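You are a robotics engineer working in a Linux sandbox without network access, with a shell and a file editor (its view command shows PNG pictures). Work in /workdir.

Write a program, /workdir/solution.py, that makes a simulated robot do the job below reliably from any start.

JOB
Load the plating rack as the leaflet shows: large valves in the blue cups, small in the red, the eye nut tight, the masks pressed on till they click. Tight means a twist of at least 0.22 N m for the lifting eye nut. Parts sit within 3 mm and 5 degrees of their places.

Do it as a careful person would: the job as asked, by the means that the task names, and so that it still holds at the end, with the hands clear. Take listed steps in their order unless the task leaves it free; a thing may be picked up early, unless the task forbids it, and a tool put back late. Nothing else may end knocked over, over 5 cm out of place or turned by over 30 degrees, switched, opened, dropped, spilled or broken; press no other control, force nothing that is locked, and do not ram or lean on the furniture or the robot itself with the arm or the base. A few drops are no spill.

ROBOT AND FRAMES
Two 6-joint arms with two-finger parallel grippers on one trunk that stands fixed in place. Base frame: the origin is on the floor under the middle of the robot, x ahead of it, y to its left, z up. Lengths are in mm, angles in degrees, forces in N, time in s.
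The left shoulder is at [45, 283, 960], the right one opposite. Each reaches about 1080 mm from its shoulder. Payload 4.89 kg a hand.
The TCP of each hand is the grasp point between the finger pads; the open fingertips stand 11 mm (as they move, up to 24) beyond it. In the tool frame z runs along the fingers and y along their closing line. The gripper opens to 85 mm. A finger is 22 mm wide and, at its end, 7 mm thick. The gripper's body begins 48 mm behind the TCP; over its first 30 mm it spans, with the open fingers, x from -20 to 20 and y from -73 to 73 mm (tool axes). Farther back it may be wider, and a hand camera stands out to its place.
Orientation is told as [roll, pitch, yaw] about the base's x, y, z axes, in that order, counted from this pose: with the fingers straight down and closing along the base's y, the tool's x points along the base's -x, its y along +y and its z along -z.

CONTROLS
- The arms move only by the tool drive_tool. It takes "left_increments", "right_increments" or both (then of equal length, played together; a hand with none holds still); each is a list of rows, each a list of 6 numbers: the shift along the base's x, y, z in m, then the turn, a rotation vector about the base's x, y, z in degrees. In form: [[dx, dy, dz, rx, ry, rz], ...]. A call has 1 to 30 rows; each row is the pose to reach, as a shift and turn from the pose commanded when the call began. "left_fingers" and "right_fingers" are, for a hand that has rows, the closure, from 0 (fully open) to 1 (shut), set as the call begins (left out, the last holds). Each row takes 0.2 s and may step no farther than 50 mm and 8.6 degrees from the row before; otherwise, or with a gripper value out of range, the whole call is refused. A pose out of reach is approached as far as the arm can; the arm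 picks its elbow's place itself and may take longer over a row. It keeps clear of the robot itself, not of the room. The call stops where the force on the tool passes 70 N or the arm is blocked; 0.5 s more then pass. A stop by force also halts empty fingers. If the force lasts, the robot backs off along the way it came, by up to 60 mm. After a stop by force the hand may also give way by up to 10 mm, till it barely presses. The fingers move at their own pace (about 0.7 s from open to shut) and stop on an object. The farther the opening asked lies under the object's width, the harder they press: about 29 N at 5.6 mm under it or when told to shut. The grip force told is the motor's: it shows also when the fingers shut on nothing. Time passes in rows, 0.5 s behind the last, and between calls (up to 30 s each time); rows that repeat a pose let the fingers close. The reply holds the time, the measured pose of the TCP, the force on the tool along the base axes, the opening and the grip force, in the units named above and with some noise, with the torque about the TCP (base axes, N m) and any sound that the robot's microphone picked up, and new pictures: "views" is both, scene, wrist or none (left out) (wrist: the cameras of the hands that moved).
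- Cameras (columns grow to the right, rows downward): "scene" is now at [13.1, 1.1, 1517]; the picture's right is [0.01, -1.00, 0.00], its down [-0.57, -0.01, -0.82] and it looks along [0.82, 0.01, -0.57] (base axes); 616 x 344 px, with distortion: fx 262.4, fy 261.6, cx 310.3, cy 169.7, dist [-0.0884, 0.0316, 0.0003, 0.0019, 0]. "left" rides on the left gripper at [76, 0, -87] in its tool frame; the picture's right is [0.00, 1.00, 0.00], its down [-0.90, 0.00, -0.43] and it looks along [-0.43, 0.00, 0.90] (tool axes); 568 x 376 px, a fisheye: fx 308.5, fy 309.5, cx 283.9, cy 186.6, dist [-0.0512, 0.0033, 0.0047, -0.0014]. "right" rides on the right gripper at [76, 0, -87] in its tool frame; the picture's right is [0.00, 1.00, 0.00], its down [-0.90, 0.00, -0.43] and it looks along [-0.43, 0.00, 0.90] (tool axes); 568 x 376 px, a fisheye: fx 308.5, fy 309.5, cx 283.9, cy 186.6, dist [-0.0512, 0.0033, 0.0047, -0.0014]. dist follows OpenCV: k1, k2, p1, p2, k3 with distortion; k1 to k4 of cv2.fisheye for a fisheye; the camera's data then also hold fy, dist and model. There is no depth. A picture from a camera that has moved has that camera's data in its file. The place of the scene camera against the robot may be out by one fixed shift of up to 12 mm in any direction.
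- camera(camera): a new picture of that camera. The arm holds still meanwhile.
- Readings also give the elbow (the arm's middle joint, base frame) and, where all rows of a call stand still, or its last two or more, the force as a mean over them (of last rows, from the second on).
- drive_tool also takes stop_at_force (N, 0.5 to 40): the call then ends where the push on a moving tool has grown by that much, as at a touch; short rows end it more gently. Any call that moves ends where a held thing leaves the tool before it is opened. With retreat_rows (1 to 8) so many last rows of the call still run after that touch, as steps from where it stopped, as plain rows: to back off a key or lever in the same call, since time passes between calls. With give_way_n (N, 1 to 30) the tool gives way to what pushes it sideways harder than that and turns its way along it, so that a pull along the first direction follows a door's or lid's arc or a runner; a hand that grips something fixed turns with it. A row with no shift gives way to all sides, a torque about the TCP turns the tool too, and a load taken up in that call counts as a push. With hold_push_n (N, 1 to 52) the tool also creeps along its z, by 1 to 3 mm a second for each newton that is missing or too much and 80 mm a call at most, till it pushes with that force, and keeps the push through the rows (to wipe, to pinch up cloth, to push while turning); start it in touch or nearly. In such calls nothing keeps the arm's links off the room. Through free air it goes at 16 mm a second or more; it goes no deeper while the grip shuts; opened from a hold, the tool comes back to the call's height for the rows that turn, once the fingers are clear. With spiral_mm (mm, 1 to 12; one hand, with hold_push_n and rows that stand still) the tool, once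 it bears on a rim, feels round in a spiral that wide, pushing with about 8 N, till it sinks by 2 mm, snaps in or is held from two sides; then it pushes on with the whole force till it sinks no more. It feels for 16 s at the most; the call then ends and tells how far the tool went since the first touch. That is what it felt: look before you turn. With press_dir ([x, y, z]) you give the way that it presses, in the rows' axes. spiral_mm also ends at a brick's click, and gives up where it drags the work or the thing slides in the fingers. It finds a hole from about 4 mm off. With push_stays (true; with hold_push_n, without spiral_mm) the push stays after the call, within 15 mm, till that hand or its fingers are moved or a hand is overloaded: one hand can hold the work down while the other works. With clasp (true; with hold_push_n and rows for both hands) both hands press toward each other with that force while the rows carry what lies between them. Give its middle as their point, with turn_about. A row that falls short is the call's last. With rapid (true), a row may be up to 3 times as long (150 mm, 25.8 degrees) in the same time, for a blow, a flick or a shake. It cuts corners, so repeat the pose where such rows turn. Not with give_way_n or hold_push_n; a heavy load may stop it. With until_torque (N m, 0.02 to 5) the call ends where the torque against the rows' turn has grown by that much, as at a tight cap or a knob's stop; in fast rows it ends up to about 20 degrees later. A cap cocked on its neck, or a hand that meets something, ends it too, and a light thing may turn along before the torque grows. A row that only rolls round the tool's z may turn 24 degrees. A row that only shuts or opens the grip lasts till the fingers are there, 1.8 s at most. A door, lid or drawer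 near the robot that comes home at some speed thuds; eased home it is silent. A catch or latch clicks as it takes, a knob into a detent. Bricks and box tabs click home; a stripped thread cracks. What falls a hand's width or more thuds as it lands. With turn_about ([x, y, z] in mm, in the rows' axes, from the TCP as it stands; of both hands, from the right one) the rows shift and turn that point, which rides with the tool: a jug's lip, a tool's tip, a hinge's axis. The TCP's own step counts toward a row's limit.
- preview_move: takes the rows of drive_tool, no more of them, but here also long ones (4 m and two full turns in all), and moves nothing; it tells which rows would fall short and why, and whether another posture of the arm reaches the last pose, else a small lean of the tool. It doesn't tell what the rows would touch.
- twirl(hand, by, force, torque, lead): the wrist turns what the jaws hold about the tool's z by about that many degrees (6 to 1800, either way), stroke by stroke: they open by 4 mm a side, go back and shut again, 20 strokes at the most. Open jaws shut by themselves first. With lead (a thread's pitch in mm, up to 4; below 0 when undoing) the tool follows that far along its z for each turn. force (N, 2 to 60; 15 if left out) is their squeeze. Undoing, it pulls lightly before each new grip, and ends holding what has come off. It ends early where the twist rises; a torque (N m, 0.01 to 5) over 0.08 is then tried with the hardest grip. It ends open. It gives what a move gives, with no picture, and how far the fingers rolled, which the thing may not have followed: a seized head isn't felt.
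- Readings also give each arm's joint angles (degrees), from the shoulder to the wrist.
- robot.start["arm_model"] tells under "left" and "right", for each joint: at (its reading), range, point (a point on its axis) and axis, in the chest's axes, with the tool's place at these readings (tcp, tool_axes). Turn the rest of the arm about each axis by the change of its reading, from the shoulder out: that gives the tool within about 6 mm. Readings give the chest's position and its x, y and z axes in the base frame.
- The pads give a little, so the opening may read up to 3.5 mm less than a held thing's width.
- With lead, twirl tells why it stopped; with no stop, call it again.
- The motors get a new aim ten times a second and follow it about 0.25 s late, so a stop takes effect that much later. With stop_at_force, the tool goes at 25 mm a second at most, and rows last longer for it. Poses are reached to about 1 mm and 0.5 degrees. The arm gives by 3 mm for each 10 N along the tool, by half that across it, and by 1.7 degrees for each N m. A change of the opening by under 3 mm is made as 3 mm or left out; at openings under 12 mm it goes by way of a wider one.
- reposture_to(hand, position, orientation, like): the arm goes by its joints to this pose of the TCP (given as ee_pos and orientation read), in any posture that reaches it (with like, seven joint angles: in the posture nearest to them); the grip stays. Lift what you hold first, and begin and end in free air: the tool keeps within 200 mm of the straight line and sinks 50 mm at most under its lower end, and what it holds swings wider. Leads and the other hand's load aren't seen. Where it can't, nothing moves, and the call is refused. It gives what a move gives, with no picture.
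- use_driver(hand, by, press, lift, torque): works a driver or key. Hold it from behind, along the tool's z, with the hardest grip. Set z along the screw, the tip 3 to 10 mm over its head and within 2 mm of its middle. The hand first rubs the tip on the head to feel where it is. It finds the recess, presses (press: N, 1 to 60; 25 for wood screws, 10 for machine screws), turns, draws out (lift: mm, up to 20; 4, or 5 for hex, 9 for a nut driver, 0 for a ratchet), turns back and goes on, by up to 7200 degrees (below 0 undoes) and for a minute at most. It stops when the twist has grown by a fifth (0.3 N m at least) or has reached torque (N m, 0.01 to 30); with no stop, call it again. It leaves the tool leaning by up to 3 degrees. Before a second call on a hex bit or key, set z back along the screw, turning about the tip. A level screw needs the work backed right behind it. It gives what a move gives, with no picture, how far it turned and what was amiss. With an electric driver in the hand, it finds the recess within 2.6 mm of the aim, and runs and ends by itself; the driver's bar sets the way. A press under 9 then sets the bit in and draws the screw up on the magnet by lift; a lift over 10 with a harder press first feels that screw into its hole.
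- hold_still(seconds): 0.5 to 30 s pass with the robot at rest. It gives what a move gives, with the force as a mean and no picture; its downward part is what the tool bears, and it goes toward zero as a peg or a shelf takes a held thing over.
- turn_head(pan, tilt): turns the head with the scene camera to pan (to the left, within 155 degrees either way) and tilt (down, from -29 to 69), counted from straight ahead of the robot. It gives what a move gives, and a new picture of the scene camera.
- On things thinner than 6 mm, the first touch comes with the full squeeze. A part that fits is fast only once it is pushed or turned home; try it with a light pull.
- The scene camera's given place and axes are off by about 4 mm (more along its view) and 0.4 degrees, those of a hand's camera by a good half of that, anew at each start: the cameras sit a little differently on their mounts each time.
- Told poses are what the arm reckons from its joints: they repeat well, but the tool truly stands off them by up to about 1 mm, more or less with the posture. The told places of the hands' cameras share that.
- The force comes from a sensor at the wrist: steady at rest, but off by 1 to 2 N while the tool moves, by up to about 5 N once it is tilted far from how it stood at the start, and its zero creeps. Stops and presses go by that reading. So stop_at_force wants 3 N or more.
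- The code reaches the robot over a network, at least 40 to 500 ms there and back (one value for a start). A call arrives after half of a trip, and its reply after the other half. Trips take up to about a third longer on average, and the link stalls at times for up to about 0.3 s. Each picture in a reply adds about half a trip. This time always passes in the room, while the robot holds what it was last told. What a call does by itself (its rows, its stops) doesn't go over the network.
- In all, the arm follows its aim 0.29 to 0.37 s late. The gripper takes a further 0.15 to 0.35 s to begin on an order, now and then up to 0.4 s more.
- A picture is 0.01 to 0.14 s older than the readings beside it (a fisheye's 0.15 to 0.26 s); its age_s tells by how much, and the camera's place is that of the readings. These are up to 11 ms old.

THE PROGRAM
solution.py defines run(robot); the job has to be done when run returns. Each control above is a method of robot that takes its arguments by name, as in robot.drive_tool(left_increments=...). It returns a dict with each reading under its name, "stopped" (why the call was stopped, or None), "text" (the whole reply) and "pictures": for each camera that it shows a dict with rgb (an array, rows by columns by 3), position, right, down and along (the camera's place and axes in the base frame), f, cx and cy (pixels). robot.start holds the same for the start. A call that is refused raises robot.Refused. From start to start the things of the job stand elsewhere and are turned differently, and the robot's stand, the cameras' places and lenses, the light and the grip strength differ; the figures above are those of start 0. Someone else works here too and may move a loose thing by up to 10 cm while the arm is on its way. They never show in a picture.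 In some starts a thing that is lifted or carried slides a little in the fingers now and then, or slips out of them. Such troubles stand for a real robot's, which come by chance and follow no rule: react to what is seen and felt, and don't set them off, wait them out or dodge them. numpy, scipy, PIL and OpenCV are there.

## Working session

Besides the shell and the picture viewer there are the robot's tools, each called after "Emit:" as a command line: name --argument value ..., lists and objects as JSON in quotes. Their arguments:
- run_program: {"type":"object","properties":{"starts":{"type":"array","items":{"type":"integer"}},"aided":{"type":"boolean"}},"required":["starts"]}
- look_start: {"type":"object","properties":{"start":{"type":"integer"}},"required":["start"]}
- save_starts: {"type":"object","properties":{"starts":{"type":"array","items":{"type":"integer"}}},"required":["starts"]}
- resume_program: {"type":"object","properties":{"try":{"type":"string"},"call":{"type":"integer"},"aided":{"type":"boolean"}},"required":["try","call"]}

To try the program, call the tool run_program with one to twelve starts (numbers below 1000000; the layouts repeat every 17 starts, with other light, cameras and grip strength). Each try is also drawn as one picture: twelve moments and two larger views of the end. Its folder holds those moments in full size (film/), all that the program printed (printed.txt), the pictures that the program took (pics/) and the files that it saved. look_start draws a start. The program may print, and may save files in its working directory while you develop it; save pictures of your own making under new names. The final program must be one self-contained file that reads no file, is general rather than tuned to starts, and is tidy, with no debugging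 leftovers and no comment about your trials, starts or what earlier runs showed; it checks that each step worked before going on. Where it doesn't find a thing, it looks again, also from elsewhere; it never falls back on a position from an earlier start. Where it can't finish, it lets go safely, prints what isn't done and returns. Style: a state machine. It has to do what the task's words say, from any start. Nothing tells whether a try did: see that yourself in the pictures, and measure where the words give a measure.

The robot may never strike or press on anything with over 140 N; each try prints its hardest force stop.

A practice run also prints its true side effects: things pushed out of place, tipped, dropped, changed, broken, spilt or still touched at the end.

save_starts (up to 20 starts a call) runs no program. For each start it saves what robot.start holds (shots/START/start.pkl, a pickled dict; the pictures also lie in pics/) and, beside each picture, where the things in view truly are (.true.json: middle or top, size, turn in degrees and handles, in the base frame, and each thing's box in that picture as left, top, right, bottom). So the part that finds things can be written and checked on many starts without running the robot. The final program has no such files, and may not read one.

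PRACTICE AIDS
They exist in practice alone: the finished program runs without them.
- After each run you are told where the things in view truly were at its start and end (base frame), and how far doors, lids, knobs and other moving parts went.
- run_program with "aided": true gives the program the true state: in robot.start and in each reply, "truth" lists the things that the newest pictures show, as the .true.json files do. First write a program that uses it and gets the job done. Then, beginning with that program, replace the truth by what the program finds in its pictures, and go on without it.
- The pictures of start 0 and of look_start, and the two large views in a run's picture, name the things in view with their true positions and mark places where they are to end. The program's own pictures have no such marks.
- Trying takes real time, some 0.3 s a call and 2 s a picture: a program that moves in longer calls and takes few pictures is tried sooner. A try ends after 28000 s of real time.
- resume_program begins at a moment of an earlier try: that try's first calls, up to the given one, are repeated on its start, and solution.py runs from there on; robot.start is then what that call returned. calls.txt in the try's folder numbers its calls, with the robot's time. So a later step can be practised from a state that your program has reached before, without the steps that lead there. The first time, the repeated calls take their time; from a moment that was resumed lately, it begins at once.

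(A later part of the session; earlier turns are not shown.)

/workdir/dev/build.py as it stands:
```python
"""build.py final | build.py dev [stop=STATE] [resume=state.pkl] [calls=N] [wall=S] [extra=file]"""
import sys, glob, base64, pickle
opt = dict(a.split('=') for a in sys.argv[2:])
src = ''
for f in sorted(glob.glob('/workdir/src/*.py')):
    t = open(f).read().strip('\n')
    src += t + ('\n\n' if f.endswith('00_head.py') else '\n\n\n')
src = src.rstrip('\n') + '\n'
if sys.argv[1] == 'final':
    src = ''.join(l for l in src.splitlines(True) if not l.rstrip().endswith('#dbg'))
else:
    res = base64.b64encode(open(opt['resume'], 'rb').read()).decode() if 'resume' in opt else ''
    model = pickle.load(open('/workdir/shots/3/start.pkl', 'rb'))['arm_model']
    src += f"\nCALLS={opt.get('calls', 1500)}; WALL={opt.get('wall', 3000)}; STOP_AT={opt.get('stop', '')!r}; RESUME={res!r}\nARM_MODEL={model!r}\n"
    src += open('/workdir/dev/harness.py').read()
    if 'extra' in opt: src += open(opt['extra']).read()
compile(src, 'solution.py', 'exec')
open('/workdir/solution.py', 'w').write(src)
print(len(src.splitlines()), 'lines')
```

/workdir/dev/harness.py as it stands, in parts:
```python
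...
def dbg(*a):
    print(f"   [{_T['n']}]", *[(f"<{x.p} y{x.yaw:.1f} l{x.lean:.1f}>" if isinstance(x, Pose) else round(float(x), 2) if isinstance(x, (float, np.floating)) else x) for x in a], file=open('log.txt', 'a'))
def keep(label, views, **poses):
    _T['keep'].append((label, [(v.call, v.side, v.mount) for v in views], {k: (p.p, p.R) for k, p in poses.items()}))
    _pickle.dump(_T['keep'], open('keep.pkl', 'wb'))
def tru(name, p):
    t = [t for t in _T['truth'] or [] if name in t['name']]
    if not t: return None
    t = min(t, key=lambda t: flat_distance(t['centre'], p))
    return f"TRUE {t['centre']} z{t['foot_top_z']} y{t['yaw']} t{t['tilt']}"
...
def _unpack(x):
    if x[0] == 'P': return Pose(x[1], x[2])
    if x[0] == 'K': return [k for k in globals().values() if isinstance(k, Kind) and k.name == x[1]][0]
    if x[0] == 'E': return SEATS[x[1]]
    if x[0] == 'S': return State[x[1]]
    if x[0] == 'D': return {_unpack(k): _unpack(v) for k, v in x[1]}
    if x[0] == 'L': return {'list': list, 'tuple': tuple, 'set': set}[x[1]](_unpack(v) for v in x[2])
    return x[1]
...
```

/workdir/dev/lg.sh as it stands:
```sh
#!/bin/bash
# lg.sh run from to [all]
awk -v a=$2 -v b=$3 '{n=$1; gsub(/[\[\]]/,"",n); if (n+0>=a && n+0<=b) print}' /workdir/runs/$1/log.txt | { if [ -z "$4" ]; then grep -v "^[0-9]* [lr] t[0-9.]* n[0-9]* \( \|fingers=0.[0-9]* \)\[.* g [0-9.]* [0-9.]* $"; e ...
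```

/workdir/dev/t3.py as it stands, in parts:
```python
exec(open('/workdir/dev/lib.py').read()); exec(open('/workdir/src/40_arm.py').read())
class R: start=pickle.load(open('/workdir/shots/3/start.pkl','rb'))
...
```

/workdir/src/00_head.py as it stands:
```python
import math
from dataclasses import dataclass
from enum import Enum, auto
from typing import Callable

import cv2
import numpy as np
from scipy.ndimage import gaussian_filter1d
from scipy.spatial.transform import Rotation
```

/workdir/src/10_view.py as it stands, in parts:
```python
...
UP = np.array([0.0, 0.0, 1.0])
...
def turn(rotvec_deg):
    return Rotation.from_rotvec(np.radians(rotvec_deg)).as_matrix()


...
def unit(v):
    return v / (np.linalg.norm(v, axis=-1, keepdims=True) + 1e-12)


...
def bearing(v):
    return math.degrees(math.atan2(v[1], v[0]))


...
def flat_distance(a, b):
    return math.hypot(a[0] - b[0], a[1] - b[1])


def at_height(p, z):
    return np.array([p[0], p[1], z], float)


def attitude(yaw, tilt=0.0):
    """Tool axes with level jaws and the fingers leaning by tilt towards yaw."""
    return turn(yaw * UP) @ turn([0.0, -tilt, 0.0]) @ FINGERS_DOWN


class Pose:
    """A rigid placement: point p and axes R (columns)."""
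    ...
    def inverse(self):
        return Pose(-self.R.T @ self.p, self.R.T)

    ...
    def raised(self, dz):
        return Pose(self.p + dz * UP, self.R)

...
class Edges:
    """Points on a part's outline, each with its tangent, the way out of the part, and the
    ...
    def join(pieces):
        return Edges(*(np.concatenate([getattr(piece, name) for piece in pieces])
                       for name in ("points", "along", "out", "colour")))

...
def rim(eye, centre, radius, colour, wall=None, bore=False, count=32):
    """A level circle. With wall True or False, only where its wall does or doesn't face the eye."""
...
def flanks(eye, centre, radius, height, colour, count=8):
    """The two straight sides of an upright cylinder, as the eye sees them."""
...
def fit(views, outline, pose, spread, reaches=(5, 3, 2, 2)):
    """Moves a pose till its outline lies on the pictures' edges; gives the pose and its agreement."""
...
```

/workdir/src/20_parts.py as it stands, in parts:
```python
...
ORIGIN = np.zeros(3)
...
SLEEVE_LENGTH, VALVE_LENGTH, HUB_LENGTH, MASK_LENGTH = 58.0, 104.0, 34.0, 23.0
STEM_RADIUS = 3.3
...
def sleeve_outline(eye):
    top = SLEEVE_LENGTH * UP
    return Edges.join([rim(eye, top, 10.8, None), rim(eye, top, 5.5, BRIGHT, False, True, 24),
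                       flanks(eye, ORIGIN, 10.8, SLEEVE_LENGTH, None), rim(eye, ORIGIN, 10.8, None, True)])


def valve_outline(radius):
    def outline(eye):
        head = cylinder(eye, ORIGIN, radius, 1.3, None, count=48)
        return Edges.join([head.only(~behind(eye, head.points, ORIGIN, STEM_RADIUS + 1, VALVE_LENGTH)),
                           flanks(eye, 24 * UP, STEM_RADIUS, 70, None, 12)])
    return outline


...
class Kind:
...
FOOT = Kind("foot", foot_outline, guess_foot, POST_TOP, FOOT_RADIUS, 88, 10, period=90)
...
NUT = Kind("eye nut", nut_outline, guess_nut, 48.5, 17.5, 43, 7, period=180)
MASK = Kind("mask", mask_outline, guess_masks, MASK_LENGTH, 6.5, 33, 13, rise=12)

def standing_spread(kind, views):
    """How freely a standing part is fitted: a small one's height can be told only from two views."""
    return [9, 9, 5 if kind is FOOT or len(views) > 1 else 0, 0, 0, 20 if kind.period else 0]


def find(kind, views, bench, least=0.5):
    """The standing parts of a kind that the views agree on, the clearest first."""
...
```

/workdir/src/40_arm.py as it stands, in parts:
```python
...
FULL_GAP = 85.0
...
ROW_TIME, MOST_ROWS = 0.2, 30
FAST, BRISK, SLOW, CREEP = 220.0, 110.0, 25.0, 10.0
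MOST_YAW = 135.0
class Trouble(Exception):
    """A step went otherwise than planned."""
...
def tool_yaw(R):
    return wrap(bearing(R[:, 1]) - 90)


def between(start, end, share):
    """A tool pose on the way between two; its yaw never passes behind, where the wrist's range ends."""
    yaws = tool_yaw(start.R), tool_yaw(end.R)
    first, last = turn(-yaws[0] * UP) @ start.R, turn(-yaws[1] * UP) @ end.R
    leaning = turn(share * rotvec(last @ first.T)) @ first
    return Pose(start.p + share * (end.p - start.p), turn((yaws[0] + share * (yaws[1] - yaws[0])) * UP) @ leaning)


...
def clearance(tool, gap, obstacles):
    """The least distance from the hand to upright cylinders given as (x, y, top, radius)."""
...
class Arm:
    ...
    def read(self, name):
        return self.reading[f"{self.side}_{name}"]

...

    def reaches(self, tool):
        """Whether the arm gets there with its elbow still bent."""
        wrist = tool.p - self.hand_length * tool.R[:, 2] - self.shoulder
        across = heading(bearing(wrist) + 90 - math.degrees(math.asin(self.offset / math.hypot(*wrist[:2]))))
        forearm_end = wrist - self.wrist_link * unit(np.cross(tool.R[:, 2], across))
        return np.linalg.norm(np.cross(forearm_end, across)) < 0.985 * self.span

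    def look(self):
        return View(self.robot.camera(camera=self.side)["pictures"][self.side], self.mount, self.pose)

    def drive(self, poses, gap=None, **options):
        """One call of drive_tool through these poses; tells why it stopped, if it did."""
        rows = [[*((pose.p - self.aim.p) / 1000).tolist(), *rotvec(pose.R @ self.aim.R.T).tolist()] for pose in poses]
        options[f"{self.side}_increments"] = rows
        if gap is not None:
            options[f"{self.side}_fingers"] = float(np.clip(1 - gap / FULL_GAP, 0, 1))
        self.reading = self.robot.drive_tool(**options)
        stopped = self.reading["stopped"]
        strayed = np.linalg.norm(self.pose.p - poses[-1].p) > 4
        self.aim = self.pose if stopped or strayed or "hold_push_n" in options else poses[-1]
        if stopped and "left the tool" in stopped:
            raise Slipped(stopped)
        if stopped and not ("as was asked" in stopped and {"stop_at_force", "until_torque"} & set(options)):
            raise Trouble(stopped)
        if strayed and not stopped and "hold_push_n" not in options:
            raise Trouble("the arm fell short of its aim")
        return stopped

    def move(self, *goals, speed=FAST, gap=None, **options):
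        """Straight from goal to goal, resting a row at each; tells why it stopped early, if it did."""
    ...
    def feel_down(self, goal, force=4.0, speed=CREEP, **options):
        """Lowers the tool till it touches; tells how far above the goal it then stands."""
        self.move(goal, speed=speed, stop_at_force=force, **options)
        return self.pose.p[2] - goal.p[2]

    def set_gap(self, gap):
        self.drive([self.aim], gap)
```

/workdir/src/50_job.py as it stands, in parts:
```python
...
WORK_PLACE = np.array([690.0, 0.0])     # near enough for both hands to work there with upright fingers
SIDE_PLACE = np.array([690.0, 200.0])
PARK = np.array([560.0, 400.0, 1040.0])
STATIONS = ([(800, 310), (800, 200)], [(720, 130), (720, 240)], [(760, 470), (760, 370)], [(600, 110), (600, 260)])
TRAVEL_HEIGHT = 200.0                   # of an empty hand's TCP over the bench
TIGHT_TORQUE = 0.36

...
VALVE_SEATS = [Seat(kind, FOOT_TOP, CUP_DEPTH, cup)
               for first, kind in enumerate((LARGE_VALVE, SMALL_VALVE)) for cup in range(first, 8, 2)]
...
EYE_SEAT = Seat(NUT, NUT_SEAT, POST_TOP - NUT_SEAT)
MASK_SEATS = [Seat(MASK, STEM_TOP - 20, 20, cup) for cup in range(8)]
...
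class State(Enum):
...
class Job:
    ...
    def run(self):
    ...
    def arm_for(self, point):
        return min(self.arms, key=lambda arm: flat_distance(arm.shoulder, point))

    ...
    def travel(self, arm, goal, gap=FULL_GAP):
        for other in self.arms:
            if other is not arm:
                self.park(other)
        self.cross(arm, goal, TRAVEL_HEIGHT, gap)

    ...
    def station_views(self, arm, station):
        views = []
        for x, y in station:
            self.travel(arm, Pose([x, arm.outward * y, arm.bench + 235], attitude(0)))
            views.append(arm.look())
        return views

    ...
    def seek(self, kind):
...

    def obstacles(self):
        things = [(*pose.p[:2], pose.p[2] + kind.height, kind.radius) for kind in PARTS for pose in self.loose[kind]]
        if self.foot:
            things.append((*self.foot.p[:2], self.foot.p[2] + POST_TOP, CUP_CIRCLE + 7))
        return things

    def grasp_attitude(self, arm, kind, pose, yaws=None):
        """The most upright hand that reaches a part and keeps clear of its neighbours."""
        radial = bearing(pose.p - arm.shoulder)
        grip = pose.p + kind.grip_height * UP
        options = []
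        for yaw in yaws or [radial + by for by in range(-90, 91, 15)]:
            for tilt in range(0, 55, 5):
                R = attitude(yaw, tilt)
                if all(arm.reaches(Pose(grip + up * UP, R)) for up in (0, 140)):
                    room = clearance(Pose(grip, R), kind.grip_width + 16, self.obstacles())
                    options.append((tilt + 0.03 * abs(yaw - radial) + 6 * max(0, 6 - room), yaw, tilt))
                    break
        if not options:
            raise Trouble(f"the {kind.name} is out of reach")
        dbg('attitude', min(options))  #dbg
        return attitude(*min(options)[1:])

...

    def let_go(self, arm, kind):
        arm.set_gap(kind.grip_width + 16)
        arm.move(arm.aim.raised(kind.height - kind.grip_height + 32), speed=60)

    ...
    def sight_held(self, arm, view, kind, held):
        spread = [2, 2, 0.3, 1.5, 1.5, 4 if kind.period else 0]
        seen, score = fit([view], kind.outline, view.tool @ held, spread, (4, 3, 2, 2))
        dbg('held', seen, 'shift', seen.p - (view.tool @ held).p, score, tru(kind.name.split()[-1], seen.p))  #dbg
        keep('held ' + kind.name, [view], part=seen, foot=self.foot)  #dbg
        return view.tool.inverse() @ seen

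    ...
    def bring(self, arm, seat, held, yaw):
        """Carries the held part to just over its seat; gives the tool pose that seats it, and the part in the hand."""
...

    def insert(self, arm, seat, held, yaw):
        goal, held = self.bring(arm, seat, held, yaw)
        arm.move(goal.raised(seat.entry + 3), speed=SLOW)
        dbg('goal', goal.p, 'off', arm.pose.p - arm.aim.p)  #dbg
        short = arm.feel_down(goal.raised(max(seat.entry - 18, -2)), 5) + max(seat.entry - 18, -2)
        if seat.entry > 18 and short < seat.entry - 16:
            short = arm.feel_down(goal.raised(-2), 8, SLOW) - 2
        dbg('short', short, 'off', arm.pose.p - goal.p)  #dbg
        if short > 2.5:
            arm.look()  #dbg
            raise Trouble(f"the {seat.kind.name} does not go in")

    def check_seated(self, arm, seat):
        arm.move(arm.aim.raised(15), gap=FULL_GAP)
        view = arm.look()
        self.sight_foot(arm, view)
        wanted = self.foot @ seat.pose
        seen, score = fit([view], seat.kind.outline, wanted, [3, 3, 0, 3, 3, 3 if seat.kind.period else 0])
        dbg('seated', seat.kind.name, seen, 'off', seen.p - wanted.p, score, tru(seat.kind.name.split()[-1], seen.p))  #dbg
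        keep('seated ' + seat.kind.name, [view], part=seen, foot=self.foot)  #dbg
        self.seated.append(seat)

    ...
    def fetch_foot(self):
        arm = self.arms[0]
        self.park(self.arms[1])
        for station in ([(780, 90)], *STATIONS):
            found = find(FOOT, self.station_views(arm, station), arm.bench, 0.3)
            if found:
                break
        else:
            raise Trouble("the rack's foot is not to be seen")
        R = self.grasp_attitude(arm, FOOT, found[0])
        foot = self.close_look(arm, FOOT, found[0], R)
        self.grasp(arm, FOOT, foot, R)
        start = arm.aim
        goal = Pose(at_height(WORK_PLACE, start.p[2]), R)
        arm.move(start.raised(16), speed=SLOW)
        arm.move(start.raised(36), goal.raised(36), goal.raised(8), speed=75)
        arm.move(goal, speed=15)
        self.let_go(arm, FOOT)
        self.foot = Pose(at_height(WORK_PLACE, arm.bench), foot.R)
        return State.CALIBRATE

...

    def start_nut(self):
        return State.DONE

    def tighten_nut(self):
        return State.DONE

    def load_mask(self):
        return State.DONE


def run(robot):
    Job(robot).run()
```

View /workdir/pics/a.png

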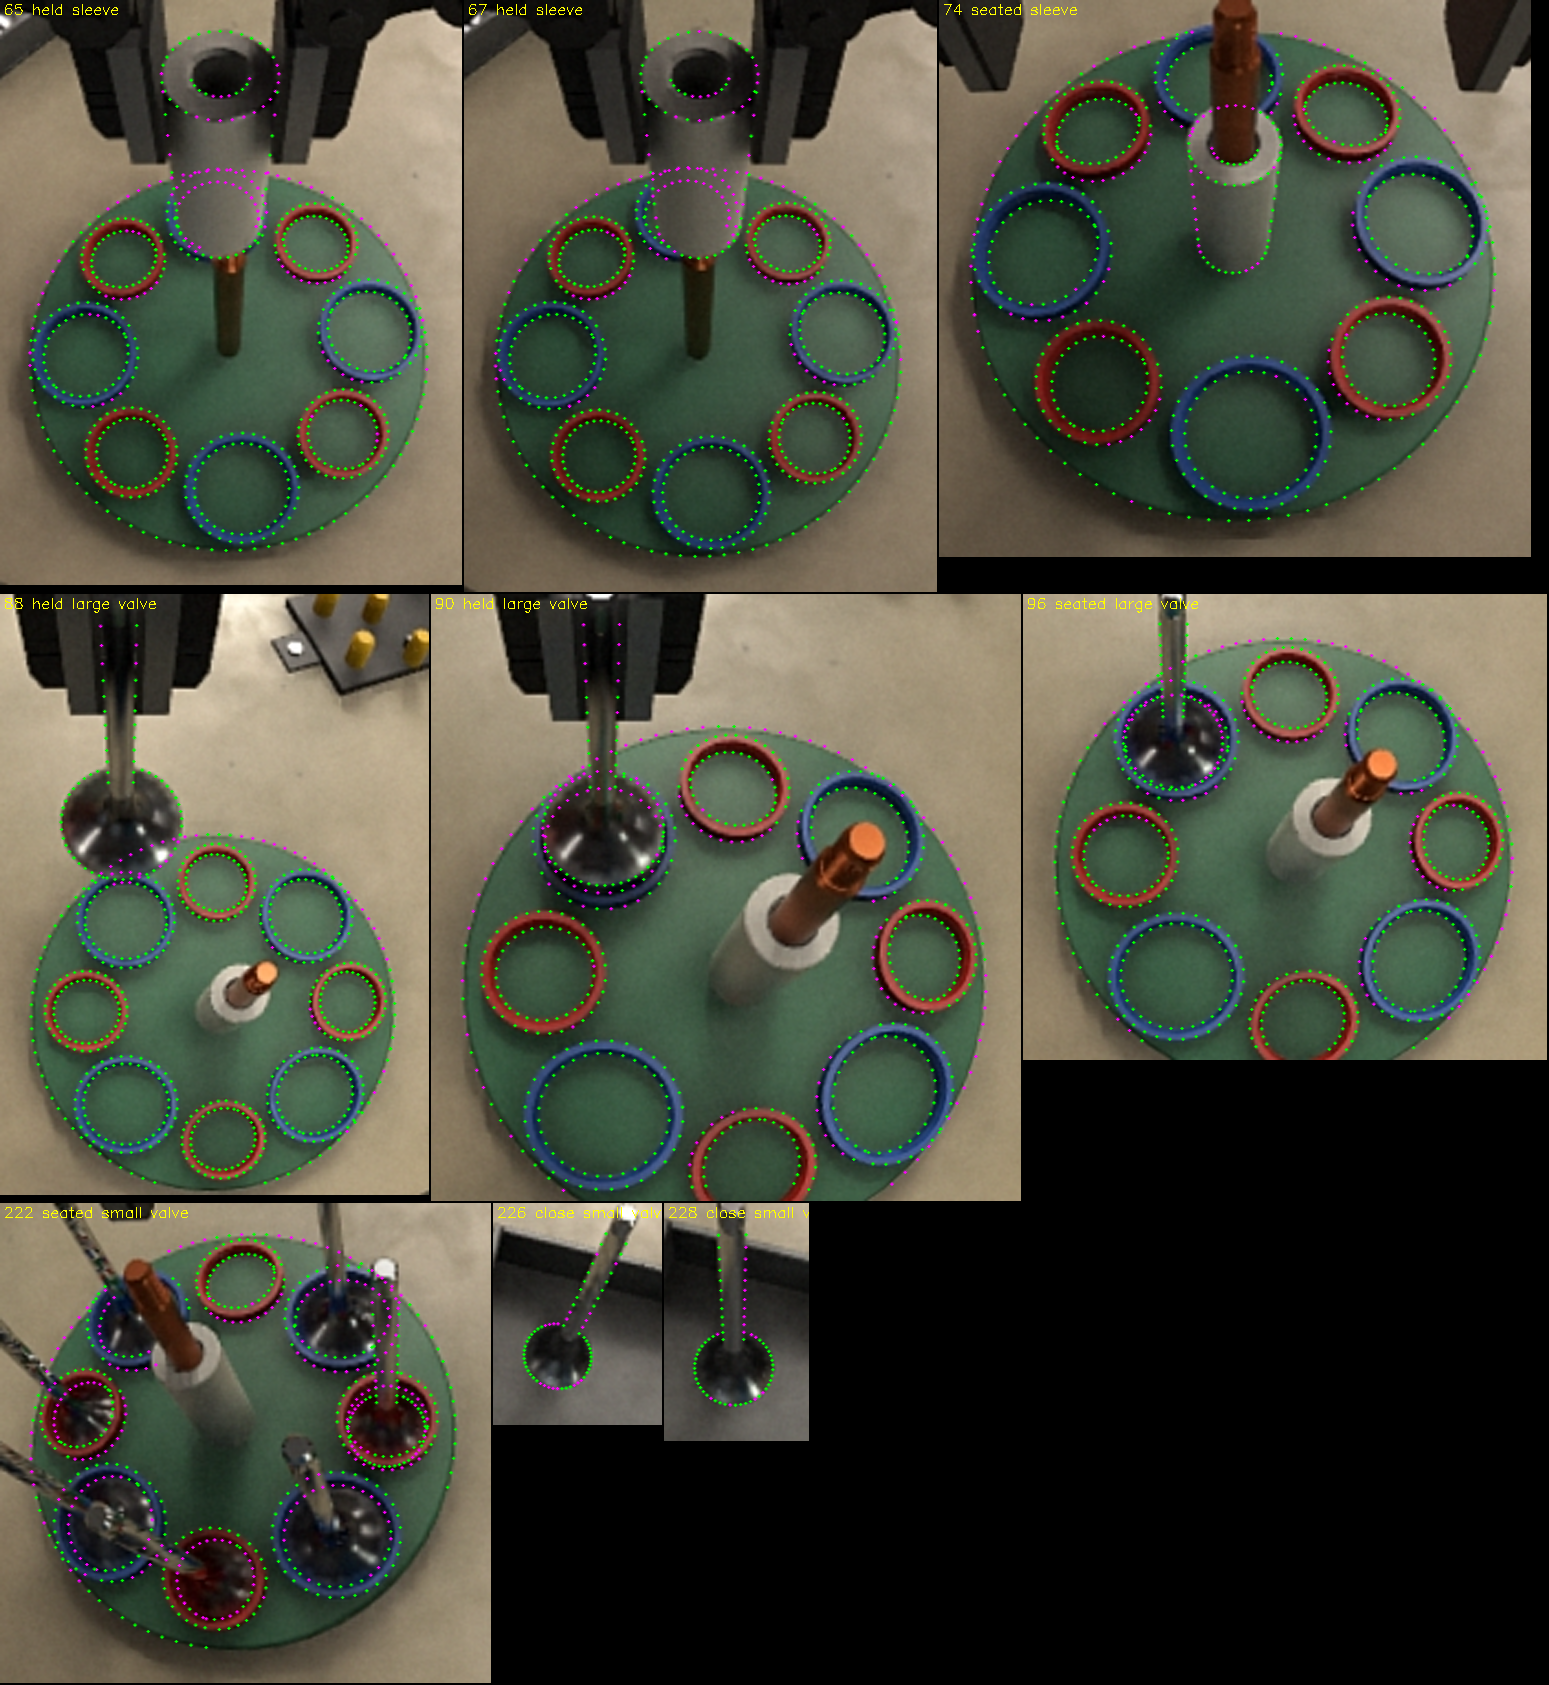

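```bash
cd /workdir && python - <<'EOF'
p='src/00_head.py'; s=open(p).read()
s=s.replace("import dataclass","import dataclass, replace"); open(p,'w').write(s)

p='src/20_parts.py'; s=open(p).read()
s=s.replace("rim(eye, top, 10.8, None)","rim(eye, top, 11, None)").replace("flanks(eye, ORIGIN, 10.8, SLEEVE_LENGTH, None), rim(eye, ORIGIN, 10.8, None, True)","flanks(eye, ORIGIN, 11, SLEEVE_LENGTH, None), rim(eye, ORIGIN, 11, None, True)")
s=s.replace('''def valve_outline(radius):''','''def stem_outline(eye):
    return Edges.join([flanks(eye, 24 * UP, STEM_RADIUS, 70, None, 12),
                       rim(eye, VALVE_LENGTH * UP, STEM_RADIUS, None, False, count=12)])


def valve_outline(radius):''')
s=s.replace('''                           flanks(eye, 24 * UP, STEM_RADIUS, 70, None, 12)])
    return outline''','''                           stem_outline(eye)])
    return outline''')
s=s.replace('''MASK = Kind(''','''NUT_BY_RIM = replace(NUT, grip_height=37, grip_width=34.5)
MASK = Kind(''')
open(p,'w').write(s)

p='src/40_arm.py'; s=open(p).read()
s=s.replace('''        self.aim = self.pose if stopped or strayed or "hold_push_n" in options else poses[-1]
''','''        self.aim = self.pose if stopped or strayed or "hold_push_n" in options else between(poses[-1], self.pose, 0.5)
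''')
s=s.replace('''    def reaches(self, tool):''','''    def reaches(self, tool, share=0.985):''').replace("< 0.985 * self.span","< share * self.span")
s+='''
    def push_down(self, force, rows=3, **options):
        self.drive([self.aim] * rows, hold_push_n=force, press_dir=[0, 0, -1], **options)

    def roll(self, by, step=22.0, **options):
        """Turns the hand about its own axis, clockwise from above; tells why it stopped early, if it did."""
        count = min(MOST_ROWS - 1, math.ceil(abs(by) / step))
        poses = [Pose(self.aim.p, self.aim.R @ turn(by * (k + 1) / count * UP)) for k in range(count)]
        return self.drive(poses + poses[-1:], **options)
'''
open(p,'w').write(s)

p='src/50_job.py'; s=open(p).read()
a=s.index('    def grasp_attitude('); b=s.index('    def let_go(')
s=s[:a]+'''    def grasp_attitude(self, arm, kind, pose):
        """The most upright hand that reaches a part and keeps clear of its neighbours, or None."""
        radial = bearing(pose.p - arm.shoulder)
        yaws = [radial + by for by in range(-90, 91, 15)]
        if kind in (NUT, NUT_BY_RIM):
            yaws = [pose.yaw + by + (90 if kind is NUT else 0) for by in (0, 180)]
        grip, obstacles = pose.p + kind.grip_height * UP, self.obstacles(pose)
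        options = []
        for yaw in (wrap(yaw) for yaw in yaws if abs(wrap(yaw)) < MOST_YAW):
            for tilt in range(0, 1 if kind is NUT else 56, 5):
                R = attitude(yaw, tilt)
                for share, cost in ((0.985, 0), (0.996, 25)):
                    if all(arm.reaches(Pose(grip + up * UP, R), share) for up in (0, 40 if tilt > MOST_TILT else 140)):
                        room = clearance(Pose(grip, R), kind.grip_width + OPENING, obstacles)
                        options.append((cost + tilt + 0.03 * abs(yaw - radial) + 6 * max(0, 6 - room), yaw, tilt))
        dbg('attitude', min(options, default=None))  #dbg
        return attitude(*min(options)[1:]) if options else None

    def lifted_clear(self, tool, pose):
        """The tool pose raised till the open hand clears what stands about."""
        obstacles = self.obstacles(pose)
        return next(tool.raised(up) for up in range(0, 300, 10) if clearance(tool.raised(up), FULL_GAP, obstacles) > 10)

    def close_look(self, arm, kind, pose):
        """Two looks from near by; gives the part's pose with the hand standing over it."""
        for _ in range(3):
            R = self.grasp_attitude(arm, NUT_BY_RIM if kind is NUT else kind, pose)
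            if R is None:
                raise Trouble(f"the {kind.name} is out of reach")
            hover = Pose(pose.p + (kind.height + 10) * UP - 38 * R[:, 2], R)
            back = unit(at_height(arm.shoulder - pose.p, 0))
            aside = Pose(hover.p + 60 * R[:, 1] * np.sign(R[1, 1] * arm.outward) + 20 * UP + 15 * back, R)
            self.travel(arm, self.lifted_clear(aside, pose))
            views = [arm.look()]
            arm.move(self.lifted_clear(hover, pose), speed=BRISK)
            views.append(arm.look())
            seen, score = fit(views, kind.outline, pose, standing_spread(kind, views), (7, 4, 3, 2, 2))
            dbg('close', kind.name, seen, score, tru(kind.name.split()[-1], seen.p))  #dbg
            keep('close ' + kind.name, views, part=seen)  #dbg
            if score > 0.4 and flat_distance(seen.p, pose.p) < 15:
                return seen
            found = find(kind, views, arm.bench, 0.4)
            if not found:
                break
            pose = min(found, key=lambda other: flat_distance(other.p, pose.p))
        raise Trouble(f"the {kind.name} is not where it was")

    # ---- handling

    def grasp(self, arm, kind, pose):
        """Takes a standing part that the hand has just looked at; gives its pose in the hand."""
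        R = self.grasp_attitude(arm, kind, pose)
        over = Pose(pose.p + (kind.height + 30) * UP, R)
        arm.move(Pose(at_height(over.p, max(over.p[2], arm.aim.p[2])), R), over, speed=BRISK,
                 gap=kind.grip_width + OPENING * (2 if kind is FOOT else 1))
        if arm.feel_down(Pose(pose.p + kind.grip_height * UP, R), 7, SLOW) > 2:
            raise Trouble(f"the fingers met something over the {kind.name}")
        arm.set_gap(0)
        if abs(arm.gap - kind.grip_width) > 4:
            raise Trouble(f"the fingers missed the {kind.name}")
        held = arm.pose.inverse() @ pose
        held.p[1] = 0
        arm.move(arm.aim.raised(16), speed=SLOW)
        return held

    def pick(self, kind):
        """Takes a part with a fairly upright hand; a far one is first set down nearer."""
        pose = self.seek(kind)
        for _ in range(3):
            arm = self.arm_for(pose.p)
            pose = self.close_look(arm, kind, pose)
            grip = kind if self.grasp_attitude(arm, kind, pose) is not None else NUT_BY_RIM
            held = self.grasp(arm, grip, pose)
            if grip is kind and -arm.aim.R[2, 2] > math.cos(math.radians(MOST_TILT + 2)):
                return arm, held
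            pose = self.set_aside(arm, grip, held)
        raise Trouble(f"the {kind.name} stays too far off")

    def set_aside(self, arm, kind, held):
        """Stands the held part on a free spot of the bench; gives its pose."""
        part = arm.aim @ held
        goal = Pose(at_height(SIDE_PLACE * [1, arm.outward], arm.bench), part.R) @ held.inverse()
        tallest = max([top for x, y, top, _ in self.obstacles(part) if y * arm.outward > 110], default=0)
        level = max(tallest + 12, arm.bench + 45) + goal.p[2] - arm.bench
        back = 25 * unit(at_height(goal.p - arm.aim.p, 0))
        arm.move(arm.aim.raised(20), Pose(at_height(arm.aim.p + back, max(level, arm.aim.p[2] + 20)), arm.aim.R), speed=70)
        arm.move(Pose(at_height(goal.p, level), goal.R), speed=150)
        arm.move(goal.raised(12), speed=70)
        arm.feel_down(goal.raised(-3), 4, 15)
        pose = Pose(at_height((arm.pose @ held).p, arm.bench), part.R)
        self.let_go(arm, kind)
        return pose

'''+s[b:]
s=s.replace("arm.set_gap(kind.grip_width + 16)","arm.set_gap(kind.grip_width + OPENING)")
s=s.replace("TIGHT_TORQUE = 0.36","OPENING = 16.0                          # how much wider than a part the fingers come and go\nMOST_TILT = 20\nTIGHT_TORQUE = 0.36")
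s=s.replace('''    def obstacles(self):
        things = [(*pose.p[:2], pose.p[2] + kind.height, kind.radius) for kind in PARTS for pose in self.loose[kind]]
''','''    def obstacles(self, but):
        things = [(*pose.p[:2], pose.p[2] + kind.height, STEM_RADIUS if kind.height == VALVE_LENGTH else kind.radius)
                  for kind in PARTS for pose in self.loose[kind] if flat_distance(pose.p, but.p) > 8]
''')
s=s.replace("spread = [2, 2, 0.3, 1.5, 1.5, 4 if kind.period else 0]","spread = [1, 1, 0.1, 0.05, 0.05, 4 if kind.period else 0]")
a=s.index('    def insert('); b=s.index('    def check_seated(')
s=s[:a]+'''    def insert(self, arm, seat, held, yaw):
        goal, held = self.bring(arm, seat, held, yaw)
        arm.move(goal.raised(seat.entry + 3), speed=SLOW)
        dbg('goal', goal.p, 'off', arm.pose.p - goal.p)  #dbg
        arm.aim = arm.pose
        for _ in range(4):
            arm.feel_down(goal.raised(-2), 5, CREEP if seat.entry < 25 else 16)
            short = arm.pose.p[2] - goal.p[2]
            dbg('short', short, 'off', arm.pose.p - goal.p)  #dbg
            if short < 2.5:
                return
            arm.look()  #dbg
            arm.push_down(8, spiral_mm=2)
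            goal = Pose(at_height(arm.pose.p, goal.p[2]), goal.R)
            if arm.pose.p[2] - goal.p[2] < 2.5:
                return
        raise Trouble(f"the {seat.kind.name} does not go in")

'''+s[b:]
s=s.replace("seen, score = fit([view], seat.kind.outline, wanted, [3, 3, 0, 3, 3, 3 if seat.kind.period else 0])","outline = stem_outline if seat in VALVE_SEATS else seat.kind.outline\n        seen, score = fit([view], outline, wanted, [1, 1, 0, 0, 0, 3 if seat.kind.period else 0])")
s=s.replace('''        R = self.grasp_attitude(arm, FOOT, found[0])
        foot = self.close_look(arm, FOOT, found[0], R)
        self.grasp(arm, FOOT, foot, R)
        start = arm.aim
        goal = Pose(at_height(WORK_PLACE, start.p[2]), R)
        arm.move(start.raised(16), speed=SLOW)
        arm.move(start.raised(36), goal.raised(36), goal.raised(8), speed=75)
''','''        foot = self.close_look(arm, FOOT, found[0])
        self.grasp(arm, FOOT, foot)
        goal = Pose(at_height(WORK_PLACE, foot.p[2] + FOOT.grip_height), arm.aim.R)
        arm.move(arm.aim.raised(20), goal.raised(36), goal.raised(8), speed=75)
''')
s=s.replace("STATIONS = ([(800, 310), (800, 200)], [(720, 130), (720, 240)], [(760, 470), (760, 370)], [(600, 110), (600, 260)])",
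"STATIONS = ([(830, 320, 15), (830, 210, 15)], [(640, 150, 0), (640, 270, 0)], [(800, 470, 15), (860, 120, 15)])")
s=s.replace("for x, y in station:","for x, y, tilt in station:").replace("arm.bench + 235], attitude(0))","arm.bench + 235], attitude(0, tilt))").replace("([(780, 90)], *STATIONS)","([(780, 90, 5)], *STATIONS)")
a=s.index('    def start_nut('); b=s.index('def run(robot)')
s=s[:a]+'''    def start_nut(self):
        arm, held = self.pick(NUT)
        goal, held = self.bring(arm, EYE_SEAT, held, 0)
        arm.move(goal.raised(EYE_SEAT.entry + 3), speed=SLOW)
        arm.aim = arm.pose
        arm.feel_down(goal.raised(EYE_SEAT.entry - 6), 4, 6)
        dbg('nut over seat', arm.pose.p - goal.p, arm.read('force'))  #dbg
        arm.look()  #dbg
        arm.roll(-120, 12, hold_push_n=4)
        dbg('nut over seat', arm.pose.p - goal.p, arm.read('force'), arm.read('ft_torque'))  #dbg
        arm.roll(220, 12, hold_push_n=5, until_torque=0.15)
        dbg('nut over seat', arm.pose.p - goal.p, arm.read('force'), arm.read('ft_torque'))  #dbg
        self.seated.append(EYE_SEAT)
        self.nut_goal = goal
        return State.TIGHTEN_NUT

    def tighten_nut(self):
        arm = self.arms[0]
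        for _ in range(30):
            arm.set_gap(42)
            yaw = tool_yaw(arm.pose.R)
            arm.move(Pose(at_height(self.foot.p, arm.pose.p[2]), attitude(yaw)))
            arm.roll(-180)
            arm.set_gap(0)
            over = arm.pose.p[2] - self.nut_goal.p[2]
            stopped = arm.roll(180, 20 if over > 2.5 else 6, hold_push_n=5, until_torque=0.15)
            dbg('nut over seat', arm.pose.p - self.nut_goal.p, arm.read('force'), arm.read('ft_torque'))  #dbg
            if stopped:
                break
        for _ in range(4):  #dbg
            arm.roll(6, 1, hold_push_n=15, until_torque=0.3)  #dbg
            dbg('nut over seat', arm.pose.p - self.nut_goal.p, arm.read('force'), arm.read('ft_torque'))  #dbg
        self.let_go(arm, NUT)
        self.check_seated(arm, EYE_SEAT)
        return State.MASKS

    def load_mask(self):
        open_seats = [seat for seat in MASK_SEATS if seat not in self.seated]
        if not open_seats:
            return State.DONE
        seat = open_seats[0]
        arm, held = self.pick(MASK)
        goal, held = self.bring(arm, seat, held, wrap(self.foot.yaw + 45 * seat.cup - 15, 180) + 15)
        arm.move(goal.raised(seat.entry + 3), speed=SLOW)
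        arm.aim = arm.pose
        for force in (4, 8, 20):
            arm.feel_down(goal.raised(-3 - force * 0.3), force, 8)
            dbg('mask over seat', arm.pose.p - goal.p, arm.read('force'))  #dbg
        arm.push_down(30, 6)
        dbg('mask over seat', arm.pose.p - goal.p, arm.read('force'))  #dbg
        arm.move(goal.raised(0), speed=SLOW)
        self.let_go(arm, MASK)
        self.check_seated(arm, seat)
        return State.MASKS


'''+s[b:]
open(p,'w').write(s)
p='dev/harness.py'; s=open(p).read()
s=s.replace("[k for k in globals().values() if isinstance(k, Kind) and k.name == x[1]][0]","[k for k in (FOOT, *PARTS) if k.name == x[1]][0]")
open(p,'w').write(s)
EOF
python dev/build.py dev calls=520 wall=1500 resume=runs/009_start12/state_0243.pkl && sed -n '243,245p' runs/009_start12/calls.txt | cut -c1-200
```

```text
1189 lines
243 395.5 s camera
244 397.0 s drive_tool
245 400.2 s drive_tool
```

Emit:
resume_program --try "009_start12" --call 243 --aided true

```text
start 12: the program ran to its end; ended at 573 s after 103 calls; force stops 0; side effects: none; picture: runs/010_start12/film.png
truly, at the start (base frame, mm): plating rack foot middle [918.0, 0.0, 798.0], turned -92.0 degrees; unplated intake valve middle [879.0, 348.0, 796.0], turned -113.0 degrees; unplated exhaust valve middle [837.0, 249.0, 796.0], turned -113.0 degrees; unplated intake valve middle [914.0, 275.0, 796.0], turned -113.0 degrees; unplated exhaust valve middle [858.0, 299.0, 796.0], turned -113.0 degrees; unplated intake valve middle [817.0, 199.0, 796.0], turned -113.0 degrees; unplated exhaust valve middle [935.0, 325.0, 796.0], turned -113.0 degrees; unplated intake valve middle [893.0, 226.0, 796.0], turned -113.0 degrees; unplated exhaust valve middle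 [872.0, 176.0, 796.0], turned -113.0 degrees; spacer sleeve middle [874.0, -345.0, 769.0], turned -96.0 degrees; stem spider middle [1033.0, -197.0, 757.0], turned -86.0 degrees; tip mask middle [835.0, -155.0, 759.0], turned -90.0 degrees; tip mask middle [825.0, -193.0, 759.0], turned -94.0 degrees; tip mask middle [828.0, -241.0, 759.0], turned -102.0 degrees; tip mask middle [835.0, -275.0, 759.0], turned -90.0 degrees; tip mask middle [875.0, -155.0, 759.0], turned -90.0 degrees
truly, at the end (base frame, mm): plating rack foot middle [685.0, -2.0, 798.0], turned 9.0 degrees; unplated intake valve middle [736.0, 28.0, 804.0], turned -47.0 degrees; unplated exhaust valve middle [670.0, -60.0, 804.0], turned -24.0 degrees; unplated intake valve middle [715.0, -54.0, 804.0], turned -27.0 degrees; unplated exhaust valve middle [743.0, -17.0, 804.0], turned -43.0 degrees; unplated intake valve middle [634.0, -33.0, 804.0], turned -34.0 degrees; unplated exhaust valve middle [699.0, 56.0, 804.0], turned -31.0 degrees; unplated intake valve middle [653.0, 49.0, 804.0], turned -24.0 degrees; unplated exhaust valve middle [627.0, 13.0, 804.0], turned -21.0 degrees; spacer sleeve middle [684.0, -2.0, 781.0], turned 14.0 degrees; stem spider middle [685.0, -2.0, 827.0], turned 8.0 degrees; tip mask middle [835.0, -155.0, 759.0], turned -90.0 degrees; tip mask middle [825.0, -193.0, 759.0], turned -94.0 degrees; tip mask middle [828.0, -241.0, 759.0], turned -102.0 degrees; tip mask middle [835.0, -275.0, 759.0], turned -90.0 degrees; tip mask middle [875.0, -155.0, 759.0], turned -90.0 degrees
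Traceback (most recent call last):
  File "solution.py", line 1186, in run
    job.run()
    ~~~~~~~^^
  File "solution.py", line 758, in run
    self.state = steps[self.state]()
                 ~~~~~~~~~~~~~~~~~^^
  File "solution.py", line 1073, in tighten_nut
    arm.move(Pose(at_height(self.foot.p, arm.pose.p[2]), attitude(yaw)))
    ~~~~~~~~^^^^^^^^^^^^^^^^^^^^^^^^^^^^^^^^^^^^^^^^^^^^^^^^^^^^^^^^^^^^
  File "solution.py", line 673, in move
    stopped = self.drive(poses[len(poses) * call // calls:len(poses) * (call + 1) // calls], gap, **options)
  File "solution.py", line 659, in drive
    raise Trouble("the arm fell short of its aim")
<run_path>.Trouble: the arm fell short of its aim

calls 346 wall 260
```

```bash
cd /workdir && W=330 dev/lg.sh 010_start12 243 305;  W=260 dev/lg.sh 010_start12 306 400 all
```

```text
 [243] STATE SPIDER wall 0
 [243] attitude (25.0, 12.846086283596378, 25)
 [250] close spider <[1031.4 -199.01 743.26] y26.6 l0.0> 0.09 TRUE [1093.0, -272.0, 757.0] z[740.0, 774.0] y-93.0 t0
 [250] attitude (30.0, 10.095268238064108, 30)
 [256] close spider <[1066.11 -241.42 740.12] y21.4 l0.0> 0.12 TRUE [1093.0, -272.0, 757.0] z[740.0, 774.0] y-93.0 t0
 [256] attitude (40.0, 8.040163718452447, 40)
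 [262] close spider <[1092.24 -274.14 740.35] y19.3 l0.0> 0.85 TRUE [1093.0, -272.0, 757.0] z[740.0, 774.0] y-93.0 t0
 [262] attitude (40.0, 8.031342939597806, 40)
 [262] attitude (40.0, 8.031342939597806, 40)
264 r t427.9 n7 stop_at=7 [1092.3, -274.0, 775.7] [-0.2, -40.2, 8.1] F [1.4, 0.0, 0.1] Tz 0.04 g 40.5 0.1 
265 r t429.4 n1 fingers=1.0 [1092.3, -274.0, 775.7] [-0.1, -40.2, 8.0] F [1.5, 0.3, 0.1] Tz 0.01 g 23.1 43.6 
270 r t440.3 n6 stop_at=4 [690.7, -200.1, 775.3] [0.0, -40.3, 8.0] F [1.5, 0.0, 1.1] Tz 0.02 g 23.1 44.0 TOUCH6
 [272] attitude (3.1974423109204507e-16, 19.20295864877434, 0)
 [278] close spider <[691.08 -201.15 741.69] y19.1 l0.0> 0.81 TRUE [691.0, -200.0, 757.0] z[740.0, 774.0] y-93.0 t0
 [278] attitude (2.1316282072803005e-16, 19.107118099060926, 0)
 [278] attitude (2.1316282072803005e-16, 19.107118099060926, 0)
280 r t455.6 n7 stop_at=7 [690.7, -201.0, 776.5] [-0.3, 0.1, 19.3] F [0.3, 0.0, 0.7] Tz 0.01 g 40.5 0.0 
281 r t456.9 n1 fingers=1.0 [690.7, -201.0, 776.7] [-0.2, 0.1, 19.3] F [0.3, 0.2, 1.3] Tz 0.0 g 24.0 44.1 
 [285] foot <[684.9 -3.81 740.82] y25.2 l0.0> 0.54
 [285] held <[684.07 -3.27 868.61] y24.9 l0.2> shift [0.69 -0.67 -0.18] 0.55 TRUE [684.0, -2.0, 884.0] z[867.0, 901.0] y-88.0 t0
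 [287] foot <[684.81 -3.77 740.61] y25.2 l0.0> 0.52
 [287] held <[685. -3.67 863.62] y24.9 l0.2> shift [-0.07 0.1 -0.2] 0.55 TRUE [685.0, -2.0, 879.0] z[862.0, 896.0] y-88.0 t0
 [288] goal [683.8 -3.24 845.99] off [0.3 0.44 50.31]
289 r t470.4 n18 stop_at=5 [683.6, -3.6, 846.8] [-0.2, 0.2, 25.6] F [-0.3, 0.4, 1.3] Tz 0.01 g 24.0 43.6 TOUCH18
 [289] short 0.81 off [-0.2 -0.36 0.81]
 [293] foot <[684.52 -3.69 740.51] y25.2 l0.0> 0.54
 [293] seated spider <[684.66 -4.02 810.51] y25.4 l0.0> off [0.14 -0.33 0.] 0.69 TRUE [684.0, -3.0, 827.0] z[810.0, 844.0] y-87.0 t0
 [293] STATE START_NUT wall 104
 [304] sleeve
 [304] large valve
 [304] small valve
 [304] spider
 [304] eye nut [982.1 -332.5 740.2]:0.70
 [304] mask [828.4 -242.4 747.7]:0.92 [835.5 -276.5 747.8]:0.89 [861.5 -184.6 748.3]:0.89 [825.6 -194.3 748.3]:0.87 [835.2 -156.2 748.5]:0.86 [867.3 -286.1 747.6]:0.83 [875.4 -156.1 748.3]:0.79 [884.5 -238.3 747.1]:0.63
 [304] attitude (10.297913762771861, 15.339169001199252, 10)
306 r t498.2 n5 [977.1, -393.7, 856.3] [0.2, -10.0, 15.1] F [0.2, 0.5, 0.5] Tz 0.02 g 84.8 0.0 
308 r t500.0 n4 [976.4, -334.0, 835.7] [-0.1, -9.9, 15.6] F [0.1, 0.0, 0.3] Tz 0.01 g 84.8 0.1 
 [309] close eye nut <[980.49 -332.61 740.7] y-166.8 l0.0> 0.63 None
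 [309] attitude None
 [309] attitude (10.232604281085145, 13.164048352609427, 10)
310 r t501.7 n4 fingers=0.41 [980.0, -332.9, 819.1] [-0.1, -10.0, 13.3] F [0.4, 0.1, 0.6] Tz 0.02 g 50.8 0.0 
311 r t504.5 n10 stop_at=7 [980.9, -332.8, 777.6] [-0.1, -10.0, 13.3] F [0.2, 0.3, 0.7] Tz 0.01 g 50.8 0.1 
312 r t506.7 n1 fingers=1.0 [980.7, -332.8, 777.6] [-0.1, -10.0, 13.3] F [-0.1, 0.1, 0.4] Tz 0.0 g 35.2 42.6 
313 r t508.5 n5 [981.0, -332.9, 793.5] [0.0, -10.0, 13.3] F [0.2, -0.2, -1.2] Tz 0.01 g 35.2 43.6 
314 r t510.4 n6 [957.9, -321.8, 822.8] [-0.1, -10.0, 13.3] F [0.9, 0.2, -0.6] Tz 0.01 g 35.2 43.5 
315 r t513.4 n11 [689.8, -199.6, 822.5] [-0.1, -10.0, 13.4] F [0.5, 0.0, -0.9] Tz 0.02 g 35.2 43.4 
316 r t515.0 n4 [689.7, -199.8, 789.4] [-0.1, -10.0, 13.3] F [0.6, 0.1, -0.3] Tz 0.03 g 35.2 43.7 
317 r t516.9 n6 stop_at=4 [689.9, -199.7, 777.5] [-0.1, -10.0, 13.4] F [0.4, 0.4, 1.1] Tz 0.02 g 35.2 43.6 TOUCH6
318 r t518.2 n1 fingers=0.41 [689.9, -199.8, 777.5] [-0.1, -10.0, 13.4] F [0.0, 0.3, 0.9] Tz 0.01 g 50.8 0.0 
319 r t520.0 n5 [689.7, -200.0, 820.8] [-0.1, -10.0, 13.4] F [0.6, 0.2, -0.2] Tz 0.01 g 50.8 0.1 
 [319] attitude (0.18287196708142156, 13.157907483897816, 0)
320 r t522.2 n7 [689.5, -200.0, 940.7] [-0.1, -10.0, 13.4] F [0.0, 0.1, -0.2] Tz 0.01 g 50.8 0.1 
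321 r t523.6 n3 fingers=0.0 [689.4, -263.0, 940.4] [0.0, 0.0, 13.4] F [0.1, 0.5, 0.4] Tz 0.02 g 85.2 0.0 
322 r t525.3 n5 [689.4, -262.7, 856.5] [0.0, 0.2, 12.8] F [-0.2, 0.3, 0.8] Tz 0.03 g 85.2 0.1 
324 r t527.3 n5 [689.5, -200.2, 837.1] [0.0, 0.2, 12.8] F [0.1, -0.4, 0.7] Tz 0.01 g 85.2 0.0 
 [325] close eye nut <[690.12 -200.67 740.71] y-166.2 l0.1> 0.53 None
 [325] attitude (2.5402789264834693, 103.8489628792023, 0)
 [325] attitude (2.5402789264834693, 103.8489628792023, 0)
326 r t531.3 n15 fingers=0.73 [690.3, -201.3, 819.9] [0.1, -0.4, 104.1] F [-0.2, 0.1, 0.6] Tz 0.04 g 23.6 0.0 
327 r t533.8 n9 stop_at=7 [690.4, -200.4, 784.1] [0.2, 0.1, 104.1] F [0.2, 0.4, 0.9] Tz 0.04 g 23.6 0.1 
328 r t535.2 n1 fingers=1.0 [690.4, -200.5, 784.1] [0.2, 0.1, 104.1] F [0.1, 0.3, 0.6] Tz 0.03 g 8.0 44.1 
329 r t537.0 n5 [690.3, -200.5, 799.8] [0.2, 0.1, 104.1] F [0.2, 0.2, -0.9] Tz -0.01 g 8.0 43.1 
330 r t539.1 n7 [690.1, -200.6, 912.8] [0.2, 0.1, 104.1] F [0.5, 0.1, -0.7] Tz 0.01 g 8.0 44.5 
331 r t544.3 n22 [684.1, -3.9, 912.4] [0.1, -0.1, -64.8] F [-0.1, -0.8, 0.0] Tz 0.03 g 8.0 44.2 
 [332] foot <[684.6 -3.85 740.3] y25.3 l0.0> 0.48
 [332] held <[684.62 -4.51 869.03] y24.9 l0.3> shift [0.42 -0.59 0.02] 0.32 None
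333 r t546.1 n4 [684.4, -2.8, 906.8] [0.1, -0.1, -64.7] F [0.1, -0.2, -0.1] Tz 0.01 g 8.0 43.5 
 [334] foot <[684.68 -3.62 740.43] y25.2 l0.0> 0.49
 [334] held <[684.64 -3.6 863.44] y24.1 l0.3> shift [-0.28 -0.19 0.01] 0.37 None
335 r t547.5 n2 [684.3, -3.1, 903.8] [0.4, 0.4, -63.6] F [0.2, 0.2, -0.4] Tz 0.02 g 8.0 43.8 
336 r t550.0 n9 stop_at=4 [684.1, -2.3, 895.7] [-0.2, 0.3, -63.6] F [-0.2, 0.6, 0.4] Tz 0.05 g 8.0 43.8 TOUCH9
 [336] nut over seat [-0.34 0.74 7.9] [-0.2, 0.6, 0.4]
338 r t553.1 n11 hold_pu=4 [685.1, -2.3, 895.4] [0.2, 0.3, 54.6] F [3.0, 0.4, 3.2] Tz -1.16 g 15.6 44.2 
 [338] nut over seat [0.66 0.74 7.6] [3.0, 0.4, 3.2] [-0.01, -0.06, -1.16]
339 r t557.7 n20 hold_pu=5 until_t=0.15 [685.7, -2.2, 894.5] [-0.1, 0.0, -151.5] F [3.6, 4.8, 2.4] Tz 0.05 g 8.0 44.2 
 [339] nut over seat [1.26 0.84 6.7] [3.6, 4.8, 2.4] [0.16, -0.3, 0.05]
 [339] STATE TIGHTEN_NUT wall 233
340 r t559.9 n1 fingers=0.51 [685.7, -2.2, 894.5] [-0.1, 0.0, -151.5] F [-0.2, 0.5, 0.7] Tz 0.02 g 42.3 0.1 
341 r t561.2 n2 [683.9, -5.0, 892.8] [0.2, -0.7, -152.0] F [0.1, 0.2, 0.6] Tz 0.01 g 42.3 0.1 
342 r t564.0 n10 [683.5, -3.7, 892.9] [-0.1, 0.0, 27.6] F [0.2, 0.1, 0.3] Tz 0.01 g 42.3 0.1 
343 r t565.8 n1 fingers=1.0 [683.2, -3.4, 893.6] [-0.1, 0.0, 27.6] F [-0.2, 1.8, 2.8] Tz 0.04 g 8.0 43.7 
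344 r t568.6 n10 hold_pu=5 until_t=0.15 [686.4, -1.7, 893.0] [-0.1, 0.4, -152.0] F [10.0, 10.4, 3.4] Tz 0.05 g 8.0 43.9 
 [344] nut over seat [1.96 1.34 5.2] [10.0, 10.4, 3.4] [0.13, -0.09, 0.05]
345 r t570.8 n1 fingers=0.51 [686.5, -1.6, 893.1] [-0.1, 0.4, -152.0] F [0.1, 0.0, 0.4] Tz 0.02 g 42.3 0.1 
346 r t572.9 n2 [681.3, -6.0, 891.0] [0.1, -0.3, -152.0] F [0.5, 0.0, 0.8] Tz 0.01 g 42.3 0.0 
```

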